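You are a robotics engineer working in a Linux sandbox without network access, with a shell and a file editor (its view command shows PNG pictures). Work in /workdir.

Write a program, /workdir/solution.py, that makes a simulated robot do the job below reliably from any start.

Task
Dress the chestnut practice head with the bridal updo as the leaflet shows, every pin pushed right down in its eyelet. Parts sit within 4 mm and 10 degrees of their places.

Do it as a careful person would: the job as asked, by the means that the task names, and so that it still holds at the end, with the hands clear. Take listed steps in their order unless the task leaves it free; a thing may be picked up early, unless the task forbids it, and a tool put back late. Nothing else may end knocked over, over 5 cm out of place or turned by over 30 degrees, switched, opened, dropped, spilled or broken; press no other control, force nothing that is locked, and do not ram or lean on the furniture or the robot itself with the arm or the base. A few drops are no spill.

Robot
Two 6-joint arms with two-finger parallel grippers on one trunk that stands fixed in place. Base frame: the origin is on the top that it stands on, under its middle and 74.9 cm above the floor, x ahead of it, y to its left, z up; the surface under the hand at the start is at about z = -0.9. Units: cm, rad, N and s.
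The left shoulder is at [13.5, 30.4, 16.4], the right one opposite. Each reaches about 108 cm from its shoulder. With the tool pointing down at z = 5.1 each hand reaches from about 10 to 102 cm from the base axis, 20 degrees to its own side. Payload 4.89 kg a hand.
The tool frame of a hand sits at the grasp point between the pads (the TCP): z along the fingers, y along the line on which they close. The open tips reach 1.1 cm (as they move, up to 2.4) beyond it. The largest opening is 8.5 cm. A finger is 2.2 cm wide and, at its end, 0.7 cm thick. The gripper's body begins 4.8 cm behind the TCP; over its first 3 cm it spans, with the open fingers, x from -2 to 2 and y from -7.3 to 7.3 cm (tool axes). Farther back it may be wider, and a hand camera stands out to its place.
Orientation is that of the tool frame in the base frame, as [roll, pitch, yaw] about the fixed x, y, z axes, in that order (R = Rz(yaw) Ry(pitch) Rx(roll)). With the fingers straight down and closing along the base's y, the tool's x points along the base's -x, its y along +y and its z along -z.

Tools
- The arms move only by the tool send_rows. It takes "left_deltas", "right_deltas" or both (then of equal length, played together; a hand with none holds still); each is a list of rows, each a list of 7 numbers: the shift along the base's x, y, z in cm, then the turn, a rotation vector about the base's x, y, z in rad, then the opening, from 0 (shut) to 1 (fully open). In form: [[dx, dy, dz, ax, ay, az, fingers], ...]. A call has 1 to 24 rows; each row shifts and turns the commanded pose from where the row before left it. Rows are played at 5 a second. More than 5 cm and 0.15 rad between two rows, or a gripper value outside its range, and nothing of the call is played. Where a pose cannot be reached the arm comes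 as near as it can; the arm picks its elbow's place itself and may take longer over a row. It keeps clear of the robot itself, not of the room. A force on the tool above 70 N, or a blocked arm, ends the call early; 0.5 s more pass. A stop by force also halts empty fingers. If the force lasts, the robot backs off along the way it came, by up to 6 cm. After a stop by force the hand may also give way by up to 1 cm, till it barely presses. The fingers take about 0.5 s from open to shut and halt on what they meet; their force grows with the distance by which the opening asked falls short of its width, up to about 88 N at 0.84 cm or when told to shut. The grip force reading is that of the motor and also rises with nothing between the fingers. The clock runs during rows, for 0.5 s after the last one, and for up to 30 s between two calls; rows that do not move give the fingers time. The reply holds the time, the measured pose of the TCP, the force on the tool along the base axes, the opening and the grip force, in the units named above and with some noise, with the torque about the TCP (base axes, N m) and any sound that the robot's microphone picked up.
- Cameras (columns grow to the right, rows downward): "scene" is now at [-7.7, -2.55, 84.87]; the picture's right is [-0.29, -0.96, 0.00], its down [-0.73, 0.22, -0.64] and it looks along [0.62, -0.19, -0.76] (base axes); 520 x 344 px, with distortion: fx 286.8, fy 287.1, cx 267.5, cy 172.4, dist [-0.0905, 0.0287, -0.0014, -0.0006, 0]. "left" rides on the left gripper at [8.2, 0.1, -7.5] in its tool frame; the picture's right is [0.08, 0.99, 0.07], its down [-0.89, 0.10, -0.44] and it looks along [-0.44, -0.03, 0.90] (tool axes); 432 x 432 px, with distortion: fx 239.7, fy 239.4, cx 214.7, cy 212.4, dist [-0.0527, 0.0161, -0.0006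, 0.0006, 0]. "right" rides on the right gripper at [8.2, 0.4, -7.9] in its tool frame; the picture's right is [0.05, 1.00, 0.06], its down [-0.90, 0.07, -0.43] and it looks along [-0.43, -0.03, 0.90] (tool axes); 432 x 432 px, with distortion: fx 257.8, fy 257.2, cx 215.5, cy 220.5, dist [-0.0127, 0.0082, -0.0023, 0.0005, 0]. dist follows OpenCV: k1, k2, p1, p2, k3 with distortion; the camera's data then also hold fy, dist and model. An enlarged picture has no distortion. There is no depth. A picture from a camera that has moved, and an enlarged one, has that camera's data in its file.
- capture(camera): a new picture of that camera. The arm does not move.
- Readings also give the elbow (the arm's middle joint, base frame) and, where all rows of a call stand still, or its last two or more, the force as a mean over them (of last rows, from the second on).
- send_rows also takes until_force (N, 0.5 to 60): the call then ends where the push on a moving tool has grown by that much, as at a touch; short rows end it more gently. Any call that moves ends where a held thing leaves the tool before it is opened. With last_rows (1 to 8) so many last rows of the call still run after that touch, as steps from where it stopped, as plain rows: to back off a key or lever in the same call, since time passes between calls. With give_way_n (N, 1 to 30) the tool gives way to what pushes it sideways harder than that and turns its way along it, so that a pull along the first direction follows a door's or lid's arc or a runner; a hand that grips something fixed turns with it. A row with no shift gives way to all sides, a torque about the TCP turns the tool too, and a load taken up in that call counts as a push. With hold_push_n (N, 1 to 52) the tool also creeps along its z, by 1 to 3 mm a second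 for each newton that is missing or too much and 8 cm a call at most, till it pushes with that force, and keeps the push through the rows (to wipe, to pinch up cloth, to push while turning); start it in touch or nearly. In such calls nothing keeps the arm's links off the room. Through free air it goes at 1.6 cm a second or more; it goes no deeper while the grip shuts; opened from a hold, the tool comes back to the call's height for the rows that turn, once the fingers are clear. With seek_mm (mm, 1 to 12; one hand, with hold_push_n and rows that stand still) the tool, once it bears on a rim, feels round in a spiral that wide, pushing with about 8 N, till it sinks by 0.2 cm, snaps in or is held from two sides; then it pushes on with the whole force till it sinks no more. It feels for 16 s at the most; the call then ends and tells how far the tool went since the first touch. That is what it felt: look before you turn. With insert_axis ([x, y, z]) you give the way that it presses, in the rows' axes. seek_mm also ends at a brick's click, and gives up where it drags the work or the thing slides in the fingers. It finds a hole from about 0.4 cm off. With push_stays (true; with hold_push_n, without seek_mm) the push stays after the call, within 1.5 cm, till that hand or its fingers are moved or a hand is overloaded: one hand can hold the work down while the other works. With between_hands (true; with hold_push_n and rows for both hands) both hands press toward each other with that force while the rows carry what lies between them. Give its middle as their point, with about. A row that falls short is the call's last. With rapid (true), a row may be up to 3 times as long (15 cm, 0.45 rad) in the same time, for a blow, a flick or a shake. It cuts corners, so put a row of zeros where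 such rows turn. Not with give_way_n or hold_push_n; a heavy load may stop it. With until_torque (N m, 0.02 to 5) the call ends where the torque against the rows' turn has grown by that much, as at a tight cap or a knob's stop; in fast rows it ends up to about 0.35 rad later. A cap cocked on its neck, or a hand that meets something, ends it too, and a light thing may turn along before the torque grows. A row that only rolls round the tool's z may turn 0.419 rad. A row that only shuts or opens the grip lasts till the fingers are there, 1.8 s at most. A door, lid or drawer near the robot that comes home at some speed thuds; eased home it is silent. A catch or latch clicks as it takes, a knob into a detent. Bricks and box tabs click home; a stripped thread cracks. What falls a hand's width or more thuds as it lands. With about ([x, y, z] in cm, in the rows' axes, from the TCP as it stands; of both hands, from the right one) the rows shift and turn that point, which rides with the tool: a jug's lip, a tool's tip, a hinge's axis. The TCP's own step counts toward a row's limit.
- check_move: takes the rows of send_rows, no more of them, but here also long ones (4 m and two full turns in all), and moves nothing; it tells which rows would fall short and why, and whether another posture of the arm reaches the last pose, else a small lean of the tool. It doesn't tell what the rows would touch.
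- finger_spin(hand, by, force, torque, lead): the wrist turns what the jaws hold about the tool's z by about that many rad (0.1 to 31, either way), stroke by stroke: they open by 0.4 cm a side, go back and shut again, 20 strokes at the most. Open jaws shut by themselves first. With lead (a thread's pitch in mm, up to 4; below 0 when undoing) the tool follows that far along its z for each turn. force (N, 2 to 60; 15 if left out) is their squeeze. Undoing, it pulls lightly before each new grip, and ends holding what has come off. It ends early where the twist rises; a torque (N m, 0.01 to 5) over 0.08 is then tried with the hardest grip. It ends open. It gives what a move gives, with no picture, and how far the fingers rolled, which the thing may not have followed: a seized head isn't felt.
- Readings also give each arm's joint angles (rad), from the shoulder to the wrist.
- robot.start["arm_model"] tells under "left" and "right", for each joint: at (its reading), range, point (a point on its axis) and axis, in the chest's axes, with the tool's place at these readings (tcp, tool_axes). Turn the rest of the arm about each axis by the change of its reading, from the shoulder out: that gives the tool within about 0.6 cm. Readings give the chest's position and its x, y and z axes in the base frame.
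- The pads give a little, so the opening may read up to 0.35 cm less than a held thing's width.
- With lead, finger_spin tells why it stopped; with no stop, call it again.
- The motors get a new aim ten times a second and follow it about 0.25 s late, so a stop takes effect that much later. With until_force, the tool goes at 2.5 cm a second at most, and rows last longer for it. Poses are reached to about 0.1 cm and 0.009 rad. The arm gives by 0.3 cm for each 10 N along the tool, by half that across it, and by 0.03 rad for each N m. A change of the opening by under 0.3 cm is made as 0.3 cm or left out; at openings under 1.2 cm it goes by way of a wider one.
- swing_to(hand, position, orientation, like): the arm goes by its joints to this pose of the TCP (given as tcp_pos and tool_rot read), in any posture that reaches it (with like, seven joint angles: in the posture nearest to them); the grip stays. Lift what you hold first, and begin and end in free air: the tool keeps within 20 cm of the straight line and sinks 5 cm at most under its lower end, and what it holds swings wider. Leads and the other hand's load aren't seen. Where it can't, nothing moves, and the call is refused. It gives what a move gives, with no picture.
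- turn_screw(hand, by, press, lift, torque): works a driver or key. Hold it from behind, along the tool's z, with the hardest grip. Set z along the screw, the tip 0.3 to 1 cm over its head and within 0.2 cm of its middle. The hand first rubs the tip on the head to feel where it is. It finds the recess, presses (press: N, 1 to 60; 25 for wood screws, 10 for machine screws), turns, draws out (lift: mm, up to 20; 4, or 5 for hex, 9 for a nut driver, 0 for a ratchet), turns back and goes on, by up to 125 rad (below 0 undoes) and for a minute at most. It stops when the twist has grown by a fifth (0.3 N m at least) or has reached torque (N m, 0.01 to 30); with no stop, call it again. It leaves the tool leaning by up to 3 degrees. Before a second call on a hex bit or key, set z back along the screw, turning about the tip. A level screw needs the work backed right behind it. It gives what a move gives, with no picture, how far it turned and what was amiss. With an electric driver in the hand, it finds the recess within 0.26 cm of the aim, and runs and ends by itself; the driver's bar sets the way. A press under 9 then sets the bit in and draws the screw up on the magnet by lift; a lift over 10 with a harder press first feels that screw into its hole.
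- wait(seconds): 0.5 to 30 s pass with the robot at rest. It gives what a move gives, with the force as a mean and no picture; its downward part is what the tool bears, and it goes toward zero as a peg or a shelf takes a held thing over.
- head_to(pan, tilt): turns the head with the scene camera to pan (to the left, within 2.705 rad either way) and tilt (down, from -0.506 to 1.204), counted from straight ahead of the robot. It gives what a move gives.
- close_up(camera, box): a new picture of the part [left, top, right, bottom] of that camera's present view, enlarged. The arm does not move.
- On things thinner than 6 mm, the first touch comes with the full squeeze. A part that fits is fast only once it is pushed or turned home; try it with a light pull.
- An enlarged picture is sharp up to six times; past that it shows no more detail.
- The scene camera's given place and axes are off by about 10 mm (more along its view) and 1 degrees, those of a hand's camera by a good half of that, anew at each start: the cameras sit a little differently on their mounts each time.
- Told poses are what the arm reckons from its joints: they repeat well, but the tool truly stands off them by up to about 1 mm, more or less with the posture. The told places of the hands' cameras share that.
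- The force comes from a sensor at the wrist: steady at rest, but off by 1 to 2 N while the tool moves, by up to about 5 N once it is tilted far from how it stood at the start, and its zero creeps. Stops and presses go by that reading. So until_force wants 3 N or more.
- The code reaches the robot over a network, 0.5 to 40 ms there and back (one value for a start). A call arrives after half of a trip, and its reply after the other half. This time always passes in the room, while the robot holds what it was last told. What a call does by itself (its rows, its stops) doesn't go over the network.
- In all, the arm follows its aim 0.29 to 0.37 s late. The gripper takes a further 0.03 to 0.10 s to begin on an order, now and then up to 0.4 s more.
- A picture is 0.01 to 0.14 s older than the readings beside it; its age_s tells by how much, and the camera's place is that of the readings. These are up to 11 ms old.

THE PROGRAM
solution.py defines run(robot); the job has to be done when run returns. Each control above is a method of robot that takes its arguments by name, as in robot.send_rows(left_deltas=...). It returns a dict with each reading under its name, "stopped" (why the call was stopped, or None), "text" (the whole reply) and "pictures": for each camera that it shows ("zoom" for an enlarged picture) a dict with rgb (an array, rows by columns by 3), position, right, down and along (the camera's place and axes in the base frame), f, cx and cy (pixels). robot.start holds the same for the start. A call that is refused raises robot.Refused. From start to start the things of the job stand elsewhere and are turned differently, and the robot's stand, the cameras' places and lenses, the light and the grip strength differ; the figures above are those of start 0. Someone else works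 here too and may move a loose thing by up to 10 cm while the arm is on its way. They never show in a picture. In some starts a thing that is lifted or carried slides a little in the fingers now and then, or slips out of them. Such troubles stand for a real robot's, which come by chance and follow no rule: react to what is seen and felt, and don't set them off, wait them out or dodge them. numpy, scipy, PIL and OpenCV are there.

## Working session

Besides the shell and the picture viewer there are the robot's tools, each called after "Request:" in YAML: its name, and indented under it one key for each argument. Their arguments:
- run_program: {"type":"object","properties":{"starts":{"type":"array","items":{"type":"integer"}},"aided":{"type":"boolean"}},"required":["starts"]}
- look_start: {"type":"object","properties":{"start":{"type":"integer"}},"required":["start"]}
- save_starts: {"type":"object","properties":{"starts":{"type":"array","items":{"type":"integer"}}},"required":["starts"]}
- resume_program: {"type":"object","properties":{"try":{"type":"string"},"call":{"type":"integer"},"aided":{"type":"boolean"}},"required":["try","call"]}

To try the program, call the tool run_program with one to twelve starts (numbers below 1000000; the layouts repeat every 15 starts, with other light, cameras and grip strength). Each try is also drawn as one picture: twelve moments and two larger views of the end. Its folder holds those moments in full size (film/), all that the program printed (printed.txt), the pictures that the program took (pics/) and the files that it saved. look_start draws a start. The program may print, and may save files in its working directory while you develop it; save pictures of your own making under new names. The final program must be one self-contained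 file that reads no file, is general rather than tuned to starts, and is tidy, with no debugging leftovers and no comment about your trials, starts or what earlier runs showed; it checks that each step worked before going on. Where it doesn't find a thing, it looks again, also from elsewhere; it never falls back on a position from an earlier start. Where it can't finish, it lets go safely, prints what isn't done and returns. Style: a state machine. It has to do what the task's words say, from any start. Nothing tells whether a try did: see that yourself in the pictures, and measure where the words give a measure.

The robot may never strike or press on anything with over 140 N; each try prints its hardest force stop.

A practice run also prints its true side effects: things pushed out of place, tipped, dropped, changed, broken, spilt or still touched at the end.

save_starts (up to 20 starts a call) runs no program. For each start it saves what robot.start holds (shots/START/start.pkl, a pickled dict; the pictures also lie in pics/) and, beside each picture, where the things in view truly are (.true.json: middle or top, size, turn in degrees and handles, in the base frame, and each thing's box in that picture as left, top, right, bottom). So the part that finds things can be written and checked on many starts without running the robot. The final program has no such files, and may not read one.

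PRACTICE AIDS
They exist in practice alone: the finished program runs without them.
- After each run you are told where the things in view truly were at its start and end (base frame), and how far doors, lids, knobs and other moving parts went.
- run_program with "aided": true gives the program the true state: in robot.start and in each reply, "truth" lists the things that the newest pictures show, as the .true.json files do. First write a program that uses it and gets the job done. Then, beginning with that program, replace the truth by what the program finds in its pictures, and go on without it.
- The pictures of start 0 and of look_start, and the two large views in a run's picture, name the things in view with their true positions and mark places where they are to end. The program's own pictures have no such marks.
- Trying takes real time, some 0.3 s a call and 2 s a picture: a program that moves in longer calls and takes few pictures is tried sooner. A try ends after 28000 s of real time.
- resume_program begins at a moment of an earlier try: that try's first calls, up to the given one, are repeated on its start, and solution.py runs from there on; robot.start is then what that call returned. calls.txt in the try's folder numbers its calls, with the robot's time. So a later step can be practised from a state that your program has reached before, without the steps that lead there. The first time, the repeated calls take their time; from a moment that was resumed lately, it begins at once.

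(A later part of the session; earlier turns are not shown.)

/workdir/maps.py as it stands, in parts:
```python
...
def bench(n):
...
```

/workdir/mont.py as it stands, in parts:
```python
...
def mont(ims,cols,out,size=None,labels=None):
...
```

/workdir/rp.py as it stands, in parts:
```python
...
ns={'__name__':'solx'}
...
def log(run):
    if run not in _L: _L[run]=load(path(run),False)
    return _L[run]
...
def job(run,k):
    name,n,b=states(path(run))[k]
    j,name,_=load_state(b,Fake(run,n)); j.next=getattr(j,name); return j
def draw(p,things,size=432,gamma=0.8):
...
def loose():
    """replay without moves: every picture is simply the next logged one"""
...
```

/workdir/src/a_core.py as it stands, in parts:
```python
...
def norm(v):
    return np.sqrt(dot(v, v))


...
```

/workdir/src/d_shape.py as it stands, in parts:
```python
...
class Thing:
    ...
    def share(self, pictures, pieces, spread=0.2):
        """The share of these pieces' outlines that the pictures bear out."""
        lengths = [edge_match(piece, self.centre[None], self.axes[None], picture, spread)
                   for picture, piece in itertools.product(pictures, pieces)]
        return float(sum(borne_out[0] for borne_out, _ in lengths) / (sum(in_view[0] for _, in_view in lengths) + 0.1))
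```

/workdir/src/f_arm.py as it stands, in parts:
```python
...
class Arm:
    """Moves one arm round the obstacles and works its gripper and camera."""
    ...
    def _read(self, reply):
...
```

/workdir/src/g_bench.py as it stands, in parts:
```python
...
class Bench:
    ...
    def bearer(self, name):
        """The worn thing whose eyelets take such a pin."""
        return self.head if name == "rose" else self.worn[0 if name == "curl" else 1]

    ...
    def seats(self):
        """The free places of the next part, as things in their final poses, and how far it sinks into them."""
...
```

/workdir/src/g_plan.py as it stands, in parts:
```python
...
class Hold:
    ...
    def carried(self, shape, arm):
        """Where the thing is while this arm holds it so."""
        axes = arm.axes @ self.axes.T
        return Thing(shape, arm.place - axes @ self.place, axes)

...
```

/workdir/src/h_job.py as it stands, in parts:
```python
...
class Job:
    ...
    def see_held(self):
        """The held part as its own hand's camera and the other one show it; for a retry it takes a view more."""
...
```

Request:
run_program:
  starts: [33,34,37,38,39,40,41,42]

```text
start 33: the program ran to its end; ended at 2181 s after 1300 calls; force stops 0; side effects: none; picture: runs/040_start33/film.png
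truly, at the start (base frame, cm): hair bun middle [62.3, -25.7, 1.3], turned -15.0 degrees; plait ring middle [67.0, 10.3, 0.8], turned 91.0 degrees; pin curl middle [92.1, -17.1, 1.8], turned -106.0 degrees; pin curl middle [79.0, -54.7, 1.8], turned 55.0 degrees; pin curl middle [78.2, -23.5, 1.8], turned 165.0 degrees; pin curl middle [86.6, -22.7, 1.8], turned 2.0 degrees; pin curl middle [58.4, -2.9, 1.0], turned 36.0 degrees; pearl pin middle [85.3, 17.3, 2.8], turned 177.0 degrees; blossom pin middle [80.9, 17.1, 2.6], turned 124.0 degrees; pearl pin middle [85.1, 21.8, 2.8], turned -8.0 degrees; blossom pin middle [80.7, 21.6, 2.6], turned 126.0 degrees; pearl pin middle [84.9, 26.2, 2.8], turned -138.0 degrees; blossom pin middle [80.5, 26.0, 2.6], turned -58.0 degrees; pearl pin middle [84.7, 30.7, 2.8], turned -159.0 degrees; rose pin middle [71.2, -17.6, 0.6], turned -138.0 degrees; leaflet middle [44.4, -34.9, 12.9], turned 79.0 degrees
truly, at the end (base frame, cm): hair bun middle [79.1, -8.0, 20.9], turned -55.0 degrees; plait ring middle [79.2, -7.7, 19.4], turned 135.0 degrees; pin curl middle [76.4, -7.1, 22.0], turned 103.0 degrees; pin curl middle [81.9, -7.0, 22.0], turned 7.0 degrees; pin curl middle [77.4, -10.3, 22.0], turned 21.0 degrees; pin curl middle [79.1, -5.1, 22.0], turned 82.0 degrees; pin curl middle [80.7, -10.3, 22.0], turned 48.0 degrees; pearl pin middle [79.2, -13.4, 20.4], turned -161.0 degrees; blossom pin middle [75.2, -3.6, 20.2], turned -41.0 degrees; pearl pin middle [85.0, -7.7, 20.4], turned -69.0 degrees; blossom pin middle [75.2, -11.7, 20.2], turned 34.0 degrees; pearl pin middle [79.2, -2.0, 20.4], turned -134.0 degrees; blossom pin middle [83.3, -11.7, 20.2], turned 25.0 degrees; pearl pin middle [73.5, -7.7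, 20.4], turned 89.0 degrees; rose pin middle [79.1, -7.8, 22.4], turned 55.0 degrees

start 34: the program ran to its end; ended at 1932 s after 1110 calls; force stops 0; side effects: none; picture: runs/040_start34/film.png
truly, at the start (base frame, cm): hair bun middle [73.4, -16.9, 1.3], turned 151.0 degrees; plait ring middle [58.7, 24.8, 0.7], turned 122.0 degrees; pin curl middle [91.1, 3.9, 1.8], turned 126.0 degrees; pin curl middle [96.1, 1.0, 1.8], turned -74.0 degrees; pin curl middle [85.0, -0.1, 1.8], turned -163.0 degrees; pin curl middle [79.7, -30.1, 1.8], turned -47.0 degrees; pin curl middle [91.2, -4.2, 1.8], turned -157.0 degrees; pearl pin middle [86.6, 42.6, 2.9], turned 119.0 degrees; blossom pin middle [82.4, 40.2, 2.7], turned 64.0 degrees; pearl pin middle [84.3, 46.7, 2.9], turned -179.0 degrees; blossom pin middle [78.5, 42.3, 2.7], turned -174.0 degrees; blossom pin middle [77.8, 48.5, 2.7], turned 158.0 degrees; pearl pin middle [79.6, 54.9, 2.9], turned 17.0 degrees; blossom pin middle [72.9, 52.5, 2.7], turned 134.0 degrees; rose pin middle [82.7, -20.8, 0.5], turned -165.0 degrees; leaflet middle [53.6, -23.4, 12.8], turned 92.0 degrees
truly, at the end (base frame, cm): hair bun middle [82.3, 12.7, 22.0], turned 28.0 degrees; plait ring middle [82.2, 12.7, 20.5], turned 143.0 degrees; pin curl middle [85.0, 14.0, 23.2], turned 33.0 degrees; pin curl middle [79.3, 13.1, 23.2], turned 65.0 degrees; pin curl middle [84.4, 10.5, 23.2], turned -33.0 degrees; pin curl middle [81.8, 15.7, 23.2], turned 0.0 degrees; pin curl middle [80.9, 9.9, 23.2], turned -45.0 degrees; pearl pin middle [83.1, 6.8, 21.5], turned 135.0 degrees; blossom pin middle [87.0, 9.1, 21.3], turned 123.0 degrees; pearl pin middle [88.2, 13.6, 21.5], turned -52.0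 degrees; blossom pin middle [77.4, 16.4, 21.3], turned -93.0 degrees; blossom pin middle [78.5, 7.9, 21.3], turned 61.0 degrees; pearl pin middle [76.2, 11.9, 21.5], turned 55.0 degrees; blossom pin middle [85.9, 17.6, 21.3], turned -166.0 degrees; rose pin middle [82.3, 12.7, 23.6], turned 45.0 degrees

start 37: the program ran to its end; ended at 1723 s after 1029 calls; force stops 0; side effects: none; picture: runs/040_start37/film.png
truly, at the start (base frame, cm): hair bun middle [66.2, -14.4, 1.4], turned 7.0 degrees; plait ring middle [62.1, 30.3, 0.9], turned 97.0 degrees; pin curl middle [86.5, -7.4, 1.0], turned 48.0 degrees; pin curl middle [87.5, 1.3, 1.0], turned 89.0 degrees; pin curl middle [77.4, -24.7, 1.0], turned -102.0 degrees; pin curl middle [68.7, -1.5, 1.0], turned 38.0 degrees; pearl pin middle [85.1, 36.1, 2.9], turned -55.0 degrees; blossom pin middle [81.9, 33.0, 2.7], turned 21.0 degrees; pearl pin middle [82.0, 39.3, 2.9], turned -7.0 degrees; blossom pin middle [78.8, 36.2, 2.7], turned 70.0 degrees; pearl pin middle [78.8, 42.5, 2.9], turned 137.0 degrees; blossom pin middle [75.7, 39.3, 2.7], turned 148.0 degrees; pearl pin middle [75.7, 45.6, 2.9], turned -46.0 degrees; blossom pin middle [62.8, 55.4, 1.3], turned -150.0 degrees; rose pin middle [83.1, -3.3, 0.7], turned -75.0 degrees; leaflet middle [46.8, -26.1, 13.6], turned 105.0 degrees
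truly, at the end (base frame, cm): hair bun middle [76.7, 13.2, 20.8], turned -42.0 degrees; plait ring middle [76.8, 13.1, 19.4], turned -82.0 degrees; pin curl middle [75.5, 10.6, 22.0], turned 29.0 degrees; pin curl middle [78.7, 11.3, 22.0], turned -51.0 degrees; pin curl middle [73.8, 13.5, 22.0], turned 26.0 degrees; pin curl middle [79.2, 14.7, 22.0], turned 49.0 degrees; pin curl middle [76.0, 16.0, 22.0], turned 45.0 degrees; pearl pin middle [76.0, 18.7, 20.3], turned -27.0 degrees; blossom pin middle [81.4, 9.6, 20.1], turned 20.0 degrees; pearl pin middle [71.2, 12.3, 20.3], turned 120.0 degrees; blossom pin middle [80.2, 17.6, 20.1], turned 148.0 degrees; pearl pin middle [82.5, 13.8, 20.3], turned 75.0 degrees; blossom pin middle [73.4, 8.5, 20.1], turned -106.0 degrees; pearl pin middle [77.6, 7.5, 20.3], turned -154.0 degrees; blossom pin middle [72.2, 16.5, 20.1], turned -105.0 degrees; rose pin middle [76.7, 13.2, 22.3], turned 33.0 degrees

start 38: the program ran to its end; ended at 1882 s after 1094 calls; force stops 0; side effects: none; picture: runs/040_start38/film.png
truly, at the start (base frame, cm): hair bun middle [75.2, -1.9, 0.9], turned -103.0 degrees; plait ring middle [53.8, 34.1, 0.3], turned 107.0 degrees; pin curl middle [64.2, -12.6, 0.5], turned 172.0 degrees; pin curl middle [84.7, -33.9, 0.5], turned 114.0 degrees; pin curl middle [68.1, -24.3, 0.5], turned 36.0 degrees; pin curl middle [94.6, -7.3, 0.5], turned 66.0 degrees; pin curl middle [88.8, -4.9, 0.5], turned 138.0 degrees; pearl pin middle [80.8, 37.5, 2.6], turned 136.0 degrees; blossom pin middle [72.4, 33.6, 0.8], turned 74.0 degrees; pearl pin middle [80.6, 42.5, 2.6], turned 23.0 degrees; blossom pin middle [75.6, 42.3, 2.4], turned 62.0 degrees; pearl pin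 middle [80.5, 47.5, 2.6], turned -58.0 degrees; blossom pin middle [75.4, 47.3, 2.4], turned -82.0 degrees; pearl pin middle [80.3, 52.5, 2.6], turned -56.0 degrees; blossom pin middle [73.3, 61.9, 0.2], turned -166.0 degrees; rose pin middle [65.1, 5.2, 0.1], turned 122.0 degrees
truly, at the end (base frame, cm): hair bun middle [77.6, 16.8, 22.9], turned -115.0 degrees; plait ring middle [78.0, 16.8, 21.2], turned -79.0 degrees; pin curl middle [74.5, 17.2, 24.2], turned -27.0 degrees; pin curl middle [80.0, 14.8, 24.2], turned 42.0 degrees; pin curl middle [76.3, 14.0, 24.2], turned -96.0 degrees; pin curl middle [77.0, 20.1, 24.2], turned 45.0 degrees; pin curl middle [80.4, 18.5, 24.2], turned -62.0 degrees; pearl pin middle [84.3, 18.0, 22.3], turned 15.0 degrees; blossom pin middle [72.6, 20.4, 22.1], turned 71.0 degrees; pearl pin middle [76.7, 23.0, 22.3], turned -9.0 degrees; blossom pin middle [83.3, 13.2, 22.1], turned -27.0 degrees; pearl pin middle [71.6, 15.6, 22.3], turned -162.0 degrees; blossom pin middle [81.5, 22.0, 22.1], turned 64.0 degrees; pearl pin middle [79.2, 10.6, 22.3], turned -95.0 degrees; blossom pin middle [74.5, 11.5, 22.1], turned 64.0 degrees; rose pin middle [77.8, 16.8, 24.6], turned -101.0 degrees

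start 39: the program ran to its end; ended at 1806 s after 1116 calls; force stops 0; side effects: none; picture: runs/040_start39/film.png
truly, at the start (base frame, cm): hair bun middle [59.9, 15.3, 1.2], turned 114.0 degrees; plait ring middle [52.9, 37.2, 0.6], turned 130.0 degrees; pin curl middle [67.2, 9.4, 0.8], turned 44.0 degrees; pin curl middle [91.6, -26.4, 0.8], turned 109.0 degrees; pin curl middle [81.3, 3.5, 0.8], turned 153.0 degrees; pin curl middle [94.2, -12.3, 0.8], turned 30.0 degrees; pin curl middle [81.0, -30.4, 0.8], turned 169.0 degrees; pearl pin middle [79.5, 46.0, 2.9], turned 128.0 degrees; blossom pin middle [74.9, 44.3, 2.7], turned -37.0 degrees; pearl pin middle [77.8, 50.6, 2.9], turned 119.0 degrees; blossom pin middle [73.1, 48.9, 2.7], turned 110.0 degrees; blossom pin middle [71.4, 53.5, 2.7], turned -108.0 degrees; pearl pin middle [69.0, 70.4, 0.2], turned 9.0 degrees; blossom pin middle [69.7, 58.2, 2.7], turned 47.0 degrees; rose pin middle [73.5, -6.5, 0.4], turned -74.0 degrees; leaflet middle [49.6, -23.7, 12.1], turned 98.0 degrees
truly, at the end (base frame, cm): hair bun middle [75.7, 18.1, 22.9], turned 100.0 degrees; plait ring middle [75.6, 18.1, 21.3], turned -122.0 degrees; pin curl middle [78.6, 19.5, 24.2], turned -71.0 degrees; pin curl middle [72.6, 18.5, 24.2], turned -93.0 degrees; pin curl middle [78.0, 15.8, 24.2], turned 39.0 degrees; pin curl middle [74.4, 15.3, 24.2], turned 54.0 degrees; pin curl middle [75.2, 21.2, 24.2], turned 38.0 degrees; pearl pin middle [69.5, 16.7, 22.3], turned 20.0 degrees; blossom pin middle [70.2, 21.5, 22.1], turned -54.0 degrees; pearl pin middle [81.8, 19.6, 22.3], turned 151.0 degrees; blossom pin middle [80.9, 14.7, 22.1], turned 94.0 degrees; blossom pin middle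 [72.2, 12.8, 22.1], turned -166.0 degrees; pearl pin middle [74.3, 24.2, 22.3], turned 49.0 degrees; blossom pin middle [79.0, 23.4, 22.1], turned -158.0 degrees; rose pin middle [75.7, 18.0, 24.6], turned 38.0 degrees

start 40: the program ran to its end; ended at 1919 s after 1137 calls; force stops 0; side effects: none; picture: runs/040_start40/film.png
truly, at the start (base frame, cm): hair bun middle [52.0, 11.6, 1.2], turned -154.0 degrees; plait ring middle [63.4, 29.2, 0.6], turned 82.0 degrees; pin curl middle [91.9, -28.2, 1.6], turned 46.0 degrees; pin curl middle [84.9, 13.1, 1.6], turned -29.0 degrees; pin curl middle [63.7, -7.4, 0.8], turned -164.0 degrees; pin curl middle [77.4, 0.8, 1.6], turned -51.0 degrees; pin curl middle [75.6, -31.8, 1.6], turned 16.0 degrees; pearl pin middle [78.2, 49.0, 2.7], turned -122.0 degrees; blossom pin middle [74.3, 46.8, 2.5], turned 34.0 degrees; pearl pin middle [76.0, 53.0, 2.7], turned 173.0 degrees; blossom pin middle [72.0, 50.7, 2.5], turned 119.0 degrees; pearl pin middle [73.7, 56.9, 2.7], turned 164.0 degrees; blossom pin middle [69.8, 54.7, 2.5], turned -50.0 degrees; pearl pin middle [71.5, 60.9, 2.7], turned 126.0 degrees; blossom pin middle [67.5, 58.7, 2.5], turned -69.0 degrees; rose pin middle [78.1, -17.4, 0.4], turned 41.0 degrees
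truly, at the end (base frame, cm): hair bun middle [75.4, 16.5, 21.1], turned -114.0 degrees; plait ring middle [75.4, 16.4, 19.6], turned 57.0 degrees; pin curl middle [72.5, 16.9, 22.3], turned -64.0 degrees; pin curl middle [77.5, 14.6, 22.3], turned 19.0 degrees; pin curl middle [74.1, 13.9, 22.3], turned 40.0 degrees; pin curl middle [74.8, 19.4, 22.3], turned -4.0 degrees; pin curl middle [77.9, 18.1, 22.3], turned -134.0 degrees; blossom pin middle [72.2, 11.6, 20.4], turned -50.0 degrees; pearl pin middle [81.1, 17.6, 20.6], turned -50.0 degrees; blossom pin middle [78.6, 21.2, 20.4], turned 25.0 degrees; pearl pin middle [69.7, 15.2, 20.6], turned -78.0 degrees; blossom pin middle [80.3, 13.3, 20.4], turned 83.0 degrees; pearl pin middle [74.2, 22.1, 20.6], turned -74.0 degrees; blossom pin middle [70.5, 19.7, 20.4], turned 77.0 degrees; rose pin middle [75.3, 16.6, 22.7], turned 33.0 degrees

start 41: the program ran to its end; ended at 2024 s after 1210 calls; force stops 0; side effects: none; picture: runs/040_start41/film.png
truly, at the start (base frame, cm): hair bun middle [69.2, -18.0, 1.6], turned -18.0 degrees; plait ring middle [63.4, 18.7, 1.0], turned 104.0 degrees; pin curl middle [63.8, -34.1, 2.3], turned 83.0 degrees; pin curl middle [81.8, -2.8, 2.4], turned -60.0 degrees; pin curl middle [89.8, -32.0, 2.1], turned -4.0 degrees; pin curl middle [90.7, -17.9, 1.9], turned 134.0 degrees; pin curl middle [68.5, -3.3, 2.1], turned 22.0 degrees; pearl pin middle [88.0, 35.2, 3.3], turned 24.0 degrees; blossom pin middle [82.9, 34.7, 3.1], turned 32.0 degrees; pearl pin middle [87.6, 40.3, 3.3], turned 160.0 degrees; blossom pin middle [82.5, 39.8, 3.1], turned -17.0 degrees; pearl pin middle [87.1, 45.3, 3.3], turned -81.0 degrees; blossom pin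 middle [82.0, 44.9, 3.1], turned 71.0 degrees; pearl pin middle [86.6, 50.4, 3.3], turned -174.0 degrees; rose pin middle [76.1, -37.4, 0.7], turned -173.0 degrees; leaflet middle [51.7, -33.2, 13.7], turned 96.0 degrees
truly, at the end (base frame, cm): hair bun middle [79.5, 4.9, 24.0], turned -47.0 degrees; plait ring middle [79.4, 4.9, 22.3], turned 142.0 degrees; pin curl middle [81.7, 2.6, 25.3], turned -156.0 degrees; pin curl middle [76.2, 5.5, 25.3], turned -129.0 degrees; pin curl middle [77.8, 2.1, 25.3], turned 135.0 degrees; pin curl middle [82.5, 6.3, 25.3], turned 167.0 degrees; pin curl middle [79.1, 8.3, 25.3], turned 162.0 degrees; pearl pin middle [80.1, -1.6, 23.4], turned 160.0 degrees; blossom pin middle [75.3, -0.3, 23.2], turned -2.0 degrees; pearl pin middle [85.9, 5.6, 23.4], turned -90.0 degrees; blossom pin middle [84.5, 0.8, 23.2], turned -177.0 degrees; pearl pin middle [78.6, 11.3, 23.4], turned -112.0 degrees; blossom pin middle [83.5, 10.1, 23.2], turned -24.0 degrees; pearl pin middle [72.9, 4.1, 23.4], turned -150.0 degrees; rose pin middle [79.5, 4.9, 25.7], turned 33.0 degrees

start 42: the program ran to its end; ended at 2045 s after 1230 calls; force stops 0; side effects: none; picture: runs/040_start42/film.png
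truly, at the start (base frame, cm): hair bun middle [67.7, -17.3, 1.6], turned 11.0 degrees; plait ring middle [60.7, 11.4, 1.0], turned 84.0 degrees; pin curl middle [84.9, -26.2, 1.2], turned 77.0 degrees; pin curl middle [75.4, -42.9, 1.2], turned -46.0 degrees; pin curl middle [70.8, -35.9, 1.2], turned 117.0 degrees; pin curl middle [89.1, -24.2, 1.2], turned 172.0 degrees; pin curl middle [84.5, -30.8, 1.2], turned -122.0 degrees; pearl pin middle [87.7, 13.8, 3.2], turned -114.0 degrees; blossom pin middle [82.8, 13.1, 3.0], turned -73.0 degrees; pearl pin middle [86.9, 18.7, 3.2], turned 33.0 degrees; blossom pin middle [82.1, 17.9, 3.0], turned 137.0 degrees; pearl pin middle [86.2, 23.5, 3.2], turned 47.0 degrees; blossom pin middle [81.4, 22.8, 3.0], turned 145.0 degrees; pearl pin middle [85.5, 28.4, 3.2], turned 46.0 degrees; blossom pin middle [83.5, 38.3, 1.5], turned -83.0 degrees; rose pin middle [64.2, -5.9, 0.8], turned 51.0 degrees
truly, at the end (base frame, cm): hair bun middle [80.2, -6.4, 23.0], turned 16.0 degrees; plait ring middle [80.3, -6.2, 21.4], turned -3.0 degrees; pin curl middle [77.2, -5.3, 24.3], turned -102.0 degrees; pin curl middle [81.9, -9.0, 24.3], turned 42.0 degrees; pin curl middle [80.2, -3.2, 24.3], turned 49.0 degrees; pin curl middle [83.2, -5.6, 24.3], turned 45.0 degrees; pin curl middle [78.2, -8.8, 24.3], turned -92.0 degrees; pearl pin middle [86.6, -6.5, 22.5], turned -128.0 degrees; blossom pin middle [75.6, -10.4, 22.3], turned 37.0 degrees; pearl pin middle [73.9, -6.0, 22.5], turned -1.0 degrees; blossom pin middle [84.5, -10.7, 22.3], turned 34.0 degrees; pearl pin middle [80.6, 0.1, 22.5], turned 96.0 degrees; blossom pin middle [84.9, -2.0, 22.3], turned -10.0 degrees; pearl pin middle [79.9, -12.4, 22.5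], turned 52.0 degrees; blossom pin middle [76.1, -1.5, 22.3], turned -83.0 degrees; rose pin middle [80.2, -6.3, 24.7], turned 41.0 degrees
```

```bash
cd /workdir; python ts.py 040 | cut -c1-170
```

```text
040_start33 presses 14 proud -0.43..0.14 laydowns 7 maxcpu 24.0
  HOOP bun True off [-0.03 -0.14 0.17] turn [-2.4 -0.49 -1.32] worst 0.32 vacant 5 share 0.71
  HOOP ring True off [0.08 0.18 0.24] turn [ 1.55 -2.26 -0.27] worst 0.53 vacant 8 share 0.78
  [75] n=580 align: the blossom does not go in. | blossom [80.71 21.53 3.72] [0. 0. 1.]
  HOOP ring True off [0.15 0.22 0.24] turn [ 1.55 -2.26 -0.27] worst 0.55 vacant 2 share 0.60
  [80] n=597 inspect: the blossom is not where it was. | blossom [67.17 16.16 2.54] [0. 0. 1.]
  HOOP ring True off [0.09 0.21 0.24] turn [ 1.55 -2.26 -0.04] worst 0.54 vacant 2 share 0.60
  [105] n=823 align: the blossom does not go in. | blossom [80.51 26.01 3.7 ] [0. 0. 1.]
  HOOP ring True off [0.07 0.24 0.24] turn [ 1.55 -2.26 -0.01] worst 0.55 vacant 1 share 0.69
  HOOP bun True off [ 0. -0.19 0.17] turn [-2.4 -0.5 -0.47] worst 0.32 vacant 5 share 0.59
  [119] n=897 pick: the curl seems to have moved. | curl [ 86.66 -22.71 0.56] [ 0. 0. -1.]
  HOOP bun True off [-0.07 -0.22 0.17] turn [-2.4 -0.48 -1.54] worst 0.38 vacant 5 share 0.70
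  [123] n=913 pick: the curl seems to have moved. | curl [ 78.24 -23.56 0.58] [ 0. 0. -1.]
  HOOP bun True off [-0.03 -0.23 0.17] turn [-2.4 -0.51 -0.21] worst 0.33 vacant 5 share 0.58
040_start34 presses 14 proud -0.2..0.0 laydowns 5 maxcpu 24.9
  HOOP bun True off [-0.07 -0.14 0.13] turn [-0.1 0.31 -0.6 ] worst 0.22 vacant 5 share 0.82
  [18] n=209 lower again ring
  [20] n=225 lower again ring
  [22] n=241 lower again ring
  [24] n=257 lower again ring
  HOOP ring True off [-0.03 -0.01 0.1 ] turn [ 0.03 0.18 -0.98] worst 0.17 vacant 8 share 0.80
  HOOP bun True off [-0.06 -0.09 0.13] turn [-0.1 0.31 -0.72] worst 0.19 vacant 5 share 0.74
  [102] n=701 carry: the right arm was stopped: stopped in row 22 (right hand): the held thing left the tool; . | curl [ 79.73 -30.15 0.43] [ 0. 0. -1.]
  HOOP bun True off [ 0.16 -0.11 0.13] turn [-0.11 0.3 3.99] worst 0.44 vacant 4 share 0.77
  HOOP bun True off [ 0.03 -0.12 0.13] turn [-0.11 0.31 1.85] worst 0.26 vacant 2 share 0.74
040_start37 presses 14 proud -0.19..0.07 laydowns 3 maxcpu 22.7
  HOOP bun True off [-0. 0.11 0.1 ] turn [ 0.39 -0.17 -0.8 ] worst 0.17 vacant 5 share 0.87
  HOOP ring True off [ 0.03 -0.13 0.17] turn [-0.1 -0.36 -0.24] worst 0.26 vacant 8 share 0.85
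  [88] n=634 lower again blossom
  [91] n=670 lower again blossom
  [92] n=674 align: the blossom does not go in. | blossom [78.79 36.13 3.86] [0. 0. 1.]
  HOOP ring True off [-0.01 -0.13 0.17] turn [-0.1 -0.36 -0.41] worst 0.27 vacant 1 share 0.69
  HOOP bun True off [-0.09 0. 0.1 ] turn [ 0.39 -0.16 3.04] worst 0.27 vacant 5 share 0.76
040_start38 presses 14 proud -0.42..0.23 laydowns 3 maxcpu 23.6
  HOOP bun True off [ 0.01 -0.07 -0.02] turn [-0.31 0.49 -0.36] worst 0.10 vacant 5 share 0.77
  HOOP ring True off [ 0.23 -0.23 0.13] turn [ 1.83 -1.14 -0.55] worst 0.55 vacant 8 share 0.83
  HOOP ring True off [ 0.2 -0.07 0.13] turn [ 1.83 -1.15 -0.84] worst 0.48 vacant 7 share 0.82
  HOOP ring True off [0.21 0. 0.13] turn [ 1.83 -1.14 -0.47] worst 0.44 vacant 6 share 0.84
  [64] n=508 align: the blossom does not go in. | blossom [64.67 51.77 0.31] [-0.11 -0.92 0.37]
  HOOP ring True off [0.18 0.07 0.13] turn [ 1.83 -1.14 -0.31] worst 0.42 vacant 4 share 0.77
  [79] n=613 lower again blossom
  HOOP bun True off [-0.16 0.06 -0.02] turn [-0.31 0.49 -0.67] worst 0.20 vacant 5 share 0.88
040_start39 presses 14 proud -0.07..0.18 laydowns 1 maxcpu 19.6
  [1] n=5 calibrate: the left camera does not find the stub's eyelet. | 
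  [4] n=60 calibrate: the left camera does not find the stub's eyelet. | 
  HOOP bun True off [-0.03 0.08 0.05] turn [-0.09 -1.55 -1.16] worst 0.18 vacant 5 share 0.61
  HOOP ring True off [-0. 0.02 -0.01] turn [-0.12 0.27 1.37] worst 0.18 vacant 8 share 0.67
  HOOP bun True off [0.06 0.19 0.05] turn [-0.02 -1.55 3.9 ] worst 0.41 vacant 5 share 0.81
  HOOP bun True off [ 0.26 -0.1 0.05] turn [-0.05 -1.55 1.44] worst 0.32 vacant 3 share 0.70
  HOOP bun True off [ 0.14 -0.15 0.05] turn [-0.08 -1.55 -0.61] worst 0.24 vacant 1 share 0.80
040_start40 presses 14 proud -0.26..0.1 laydowns 5 maxcpu 24.1
  HOOP bun True off [-0.13 0.04 0.05] turn [ 0.04 -0.21 1.19] worst 0.21 vacant 5 share 0.84
  HOOP ring True off [ 0.07 -0.1 0.18] turn [ 0.83 -0.51 0.19] worst 0.30 vacant 8 share 0.85
  HOOP bun True off [-0.1 0.08 0.05] turn [ 0.05 -0.2 5.08] worst 0.39 vacant 5 share 0.67
  HOOP bun True off [-0.08 0.04 0.05] turn [ 0.05 -0.21 3.73] worst 0.28 vacant 4 share 0.67
  [99] n=714 pick: the left arm finds no free way. | curl [45.41 14.78 0.81] [ 0. 0. -1.]
  HOOP bun True off [-0.04 0.13 0.05] turn [ 0.05 -0.21 4. ] worst 0.35 vacant 4 share 0.66
  HOOP bun True off [0.04 0.04 0.05] turn [ 0.04 -0.21 -0.9 ] worst 0.10 vacant 3 share 0.62
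  [152] n=1033 lower again rose
  [154] n=1046 lower again rose
  [156] n=1059 lower again rose
  [158] n=1072 lower again rose
  [158] n=1072 lower: the rose does not go in. | rose [ 77.09 -15.63 0.79] [-0.49 0.84 0.23]
040_start41 presses 14 proud -0.15..0.04 laydowns 3 maxcpu 22.1
  HOOP bun True off [-0.14 -0.04 0.18] turn [-0.6 0.28 0.52] worst 0.25 vacant 5 share 0.75
  HOOP ring True off [-0.12 -0.07 0.07] turn [-0.61 -0.08 0.71] worst 0.21 vacant 8 share 0.78
  HOOP bun True off [-0.14 0.01 0.18] turn [-0.6 0.28 0.74] worst 0.24 vacant 5 share 0.79
  [130] n=919 carry: the right arm was stopped: stopped in row 8 (right hand): the held thing left the tool; . | curl [81.86 -2.54 1.16] [-0.06 0.25 -0.97]
  HOOP bun True off [-0.1 -0.1 0.18] turn [-0.6 0.28 1. ] worst 0.26 vacant 2 share 0.71
  [136] n=995 carry: the right arm was stopped: stopped in row 6 (right hand): the held thing left the tool; . | curl [82.14 -7.86 0.77] [ 0.01 -0.02 -1. ]
  HOOP bun True off [-0.11 -0.1 0.18] turn [-0.6 0.28 0.9 ] worst 0.26 vacant 2 share 0.67
040_start42 presses 14 proud -0.25..0.11 laydowns 6 maxcpu 23.8
  HOOP bun True off [-0.15 -0.1 0.07] turn [-0.37 -0.53 -0.47] worst 0.24 vacant 5 share 0.82
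  HOOP ring True off [0.06 0.17 0.13] turn [ 1.21 -0.63 -1.06] worst 0.34 vacant 8 share 0.85
  HOOP ring True off [0.08 0.13 0.13] turn [ 1.22 -0.62 -0.02] worst 0.30 vacant 7 share 0.83
  [72] n=557 align: the blossom does not go in. | blossom [82.87 13.15 4.31] [0. 0. 1.]
  HOOP ring True off [0.06 0.08 0.13] turn [ 1.22 -0.62 -0.31] worst 0.28 vacant 3 share 0.75
  [98] n=720 align: the right arm finds no free way. | blossom [82.16 17.93 4.26] [0. 0. 1.]
  HOOP ring True off [0.02 0.1 0.13] turn [ 1.22 -0.63 -0.52] worst 0.28 vacant 1 share 0.67
  [107] n=753 align: the blossom sits badly in the fingers. | blossom [66.51 18.17 0.85] [1. 0.01 0.03]
  HOOP ring True off [-0.03 0.11 0.13] turn [ 1.23 -0.61 0.95] worst 0.33 vacant 1 share 0.81
  HOOP bun True off [-0.1 -0.21 0.07] turn [-0.37 -0.53 0.51] worst 0.26 vacant 5 share 0.75
  [135] n=899 carry: the right arm was stopped: stopped in row 5 (right hand): the held thing left the tool; . | curl [ 64.45 -20.57 1.19] [ 0.53 -0.85 -0.02]
  HOOP bun True off [-0.08 -0.23 0.07] turn [-0.37 -0.53 -0.13] worst 0.26 vacant 4 share 0.84
  HOOP bun True off [ 0.01 -0.13 0.07] turn [-0.37 -0.53 0.09] worst 0.15 vacant 3 share 0.86
```

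View /workdir/runs/040_start38/film.png

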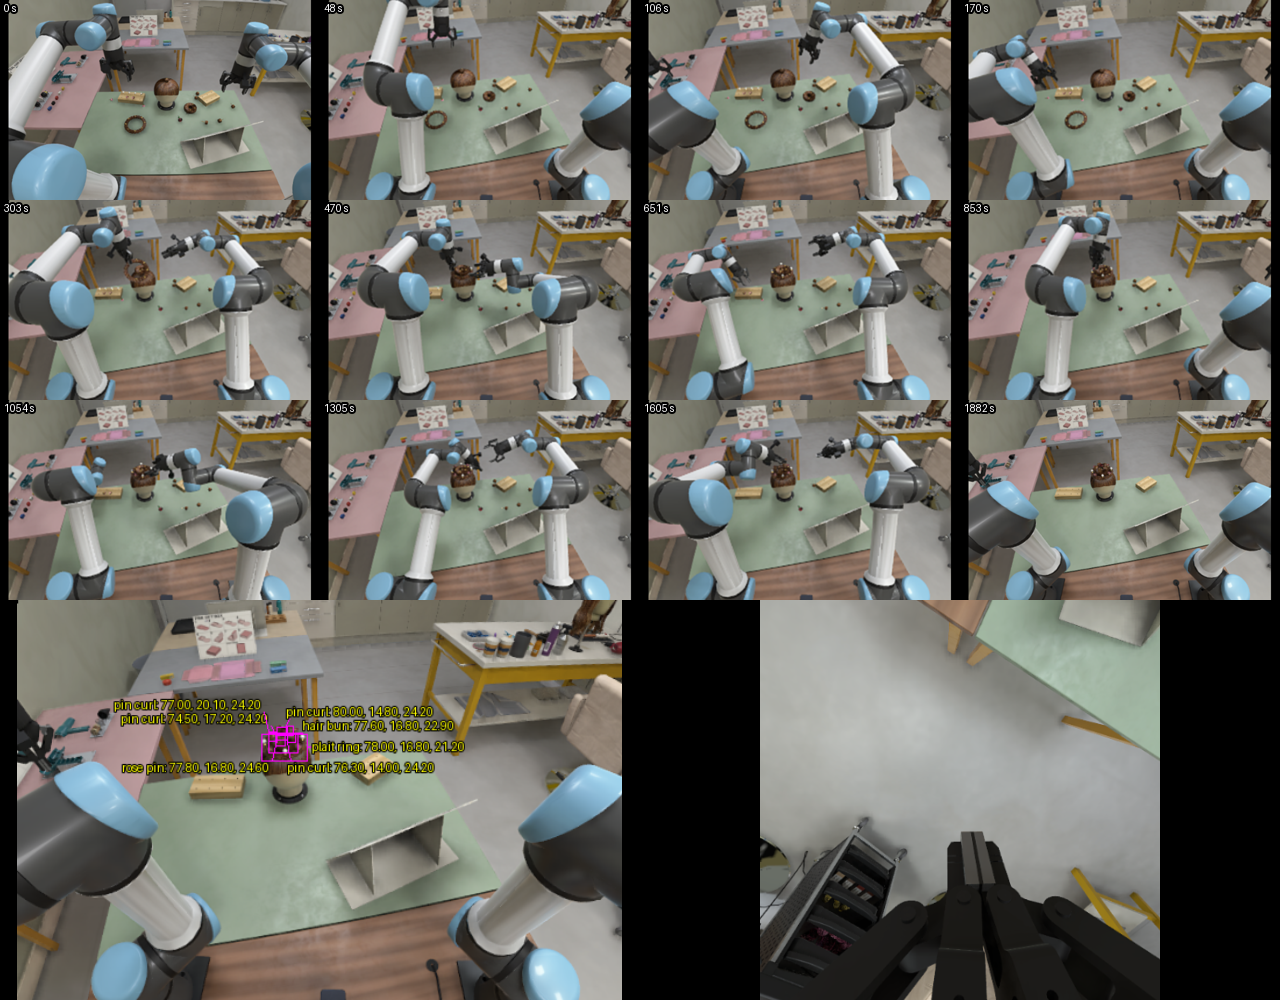

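```bash
cd /workdir && for a in "33 69 75" "33 99 105" "37 85 92" "38 58 64" "42 66 72" "40 148 158"; do set -- $a; echo "== $1"; awk -F'[][]' -v a=$2 -v b=$3 '/^\[/ && $2>=a && $2<=b' runs/040_start$1/trace.txt | sed 's/ t=[^ ]* cpu=[^ ]*//; s/  */ /g' | cut -c1-130 | tr '\n' '|'; echo; done; cat > t20.py <<'E'
from rp import *
import sys
loose()
Arm.slide=lambda s,*a,**k:True
ims=[];lab=[]
for a in sys.argv[2:]:
    s,k=a.split(':'); run=sys.argv[1]+'_'+s; k=int(k)
    j=job(run,k); L=log(run); n=j.robot.n
    j.arm._read(L[n]['rep']); seats,_=j.bench.seats(); j.seat=min(seats,key=lambda t:norm(t.centre-j.put.centre))
    f=ns['fit_held_pin']; R=[]
    ns['fit_held_pin']=lambda *x:(R.append(f(*x)),R[-1])[1]
    h=j.see_held(); ns['fit_held_pin']=f; t=R[0]; e=j.hold.carried(j.part.shape,j.arm)
    print(a,h is not None,'moved',t.centre-e.centre,'axis',t.axis,'exp',e.axis,np.array([t.share([v],t.shape.pieces[:-1]) for v in j.views]),'tool z',j.arm.axes[:,2],'y',j.arm.axes[:,1])
    for v in j.views:
        ims.append(draw(v,[t,j.bench.bearer(t.name)] if t.name!='rose' else [t],300)); lab.append(a)
mont(ims,4,'tmp/a.png',(300,300),lab)
E
python t20.py 040 33:71 33:72 38:61 42:69 40:153
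```

```text
== 33
[69] carry n=513 |[70] align n=515 |[71] align n=526 |[72] align n=541 |[73] align n=555 |[74] align n=566 |[75] align n=580 |
== 33
[99] carry n=759 |[100] align n=760 |[101] align n=774 |[102] align n=785 |[103] align n=796 |[104] align n=811 |[105] align n=823 |
== 37
[85] align n=606 off [0.02 0. 2.78] axis [-0.01 0.06 1. ] short 0.78 shares [0.48 0.61 0.84 0.24]|[86] lower n=618 |[87] align n=622 off [ 0.08 -0.11 2.85] axis [ 0.01 -0.04 1. ] short 0.10 shares [0.14 0.61 0.81 0.16]|[88] lower n=634 |[89] align n=638 |[90] align n=656 off [-0.05 0.1 2.77] axis [-0.01 -0.02 1. ] short 0.78 shares [0.45 0.82 0.36 0.81]|[91] lower n=670 |[92] align n=674 |
== 38
[58] carry n=439 |[59] align n=440 |[60] align n=450 |[61] align n=466 |[62] align n=481 |[63] align n=494 |[64] align n=508 |
== 42
[66] carry n=496 |[67] align n=498 |[68] align n=512 |[69] align n=523 |[70] align n=534 |[71] align n=546 |[72] align n=557 |
== 40
[148] align n=997 |[149] align n=1008 off [0.02 0.06 2.82] axis [ 0.01 -0.01 1. ] short 0.88 shares [0.47 0.04 0.07]|[150] lower n=1017 |[151] align n=1021 off [-0.07 0.03 2.8 ] axis [-0.02 0.02 1. ] short 0.88 shares [0.38 0.03 0.04 0.18]|[152] lower n=1033 |[153] align n=1037 off [ 0.05 -0.05 2.9 ] axis [ 0.02 -0.04 1. ] short 0.88 shares [0.35 0.03 0.07]|[154] lower n=1046 |[155] align n=1050 off [-0.03 -0.08 2.79] axis [-0. 0. 1.] short 0.88 shares [0.39 0.02 0.01]|[156] lower n=1059 |[157] align n=1063 off [-0.04 0.04 2.83] axis [-0.01 -0. 1. ] short 0.88 shares [0.51 0.01 0.02]|[158] lower n=1072 |
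33:71 True moved [ 0.01 -0.05  0.03] axis [-0.  0.  1.] exp [0. 0. 1.] [0.36 0.79 0.59 0.63] tool z [ 0.22 -0.41 -0.88] y [0.9  0.43 0.02]
33:72 True moved [-0.05 -0.04  0.01] axis [0.04 0.   1.  ] exp [-0.  0.  1.] [0.7  0.59 0.78] tool z [ 0.46 -0.09 -0.88] y [0.22 0.98 0.01]
38:61 True moved [-0.06 -0.02  0.11] axis [0.01 0.01 1.  ] exp [-0.01  0.    1.  ] [0.38 0.77 0.63] tool z [ 0.31  0.13 -0.94] y [-0.45  0.89 -0.03]
42:69 True moved [-0.01 -0.02  0.01] axis [0.02 0.01 1.  ] exp [ 0. -0.  1.] [0.55 0.75 0.75] tool z [ 0.48 -0.03 -0.88] y [0.07 1.   0.  ]
40:153 True moved [ 0.04 -0.04  0.01] axis [ 0.02 -0.02  1.  ] exp [0. 0. 1.] [0.62 0.49 0.47] tool z [-0.04  0.76 -0.65] y [-1.   -0.05  0.  ]
```

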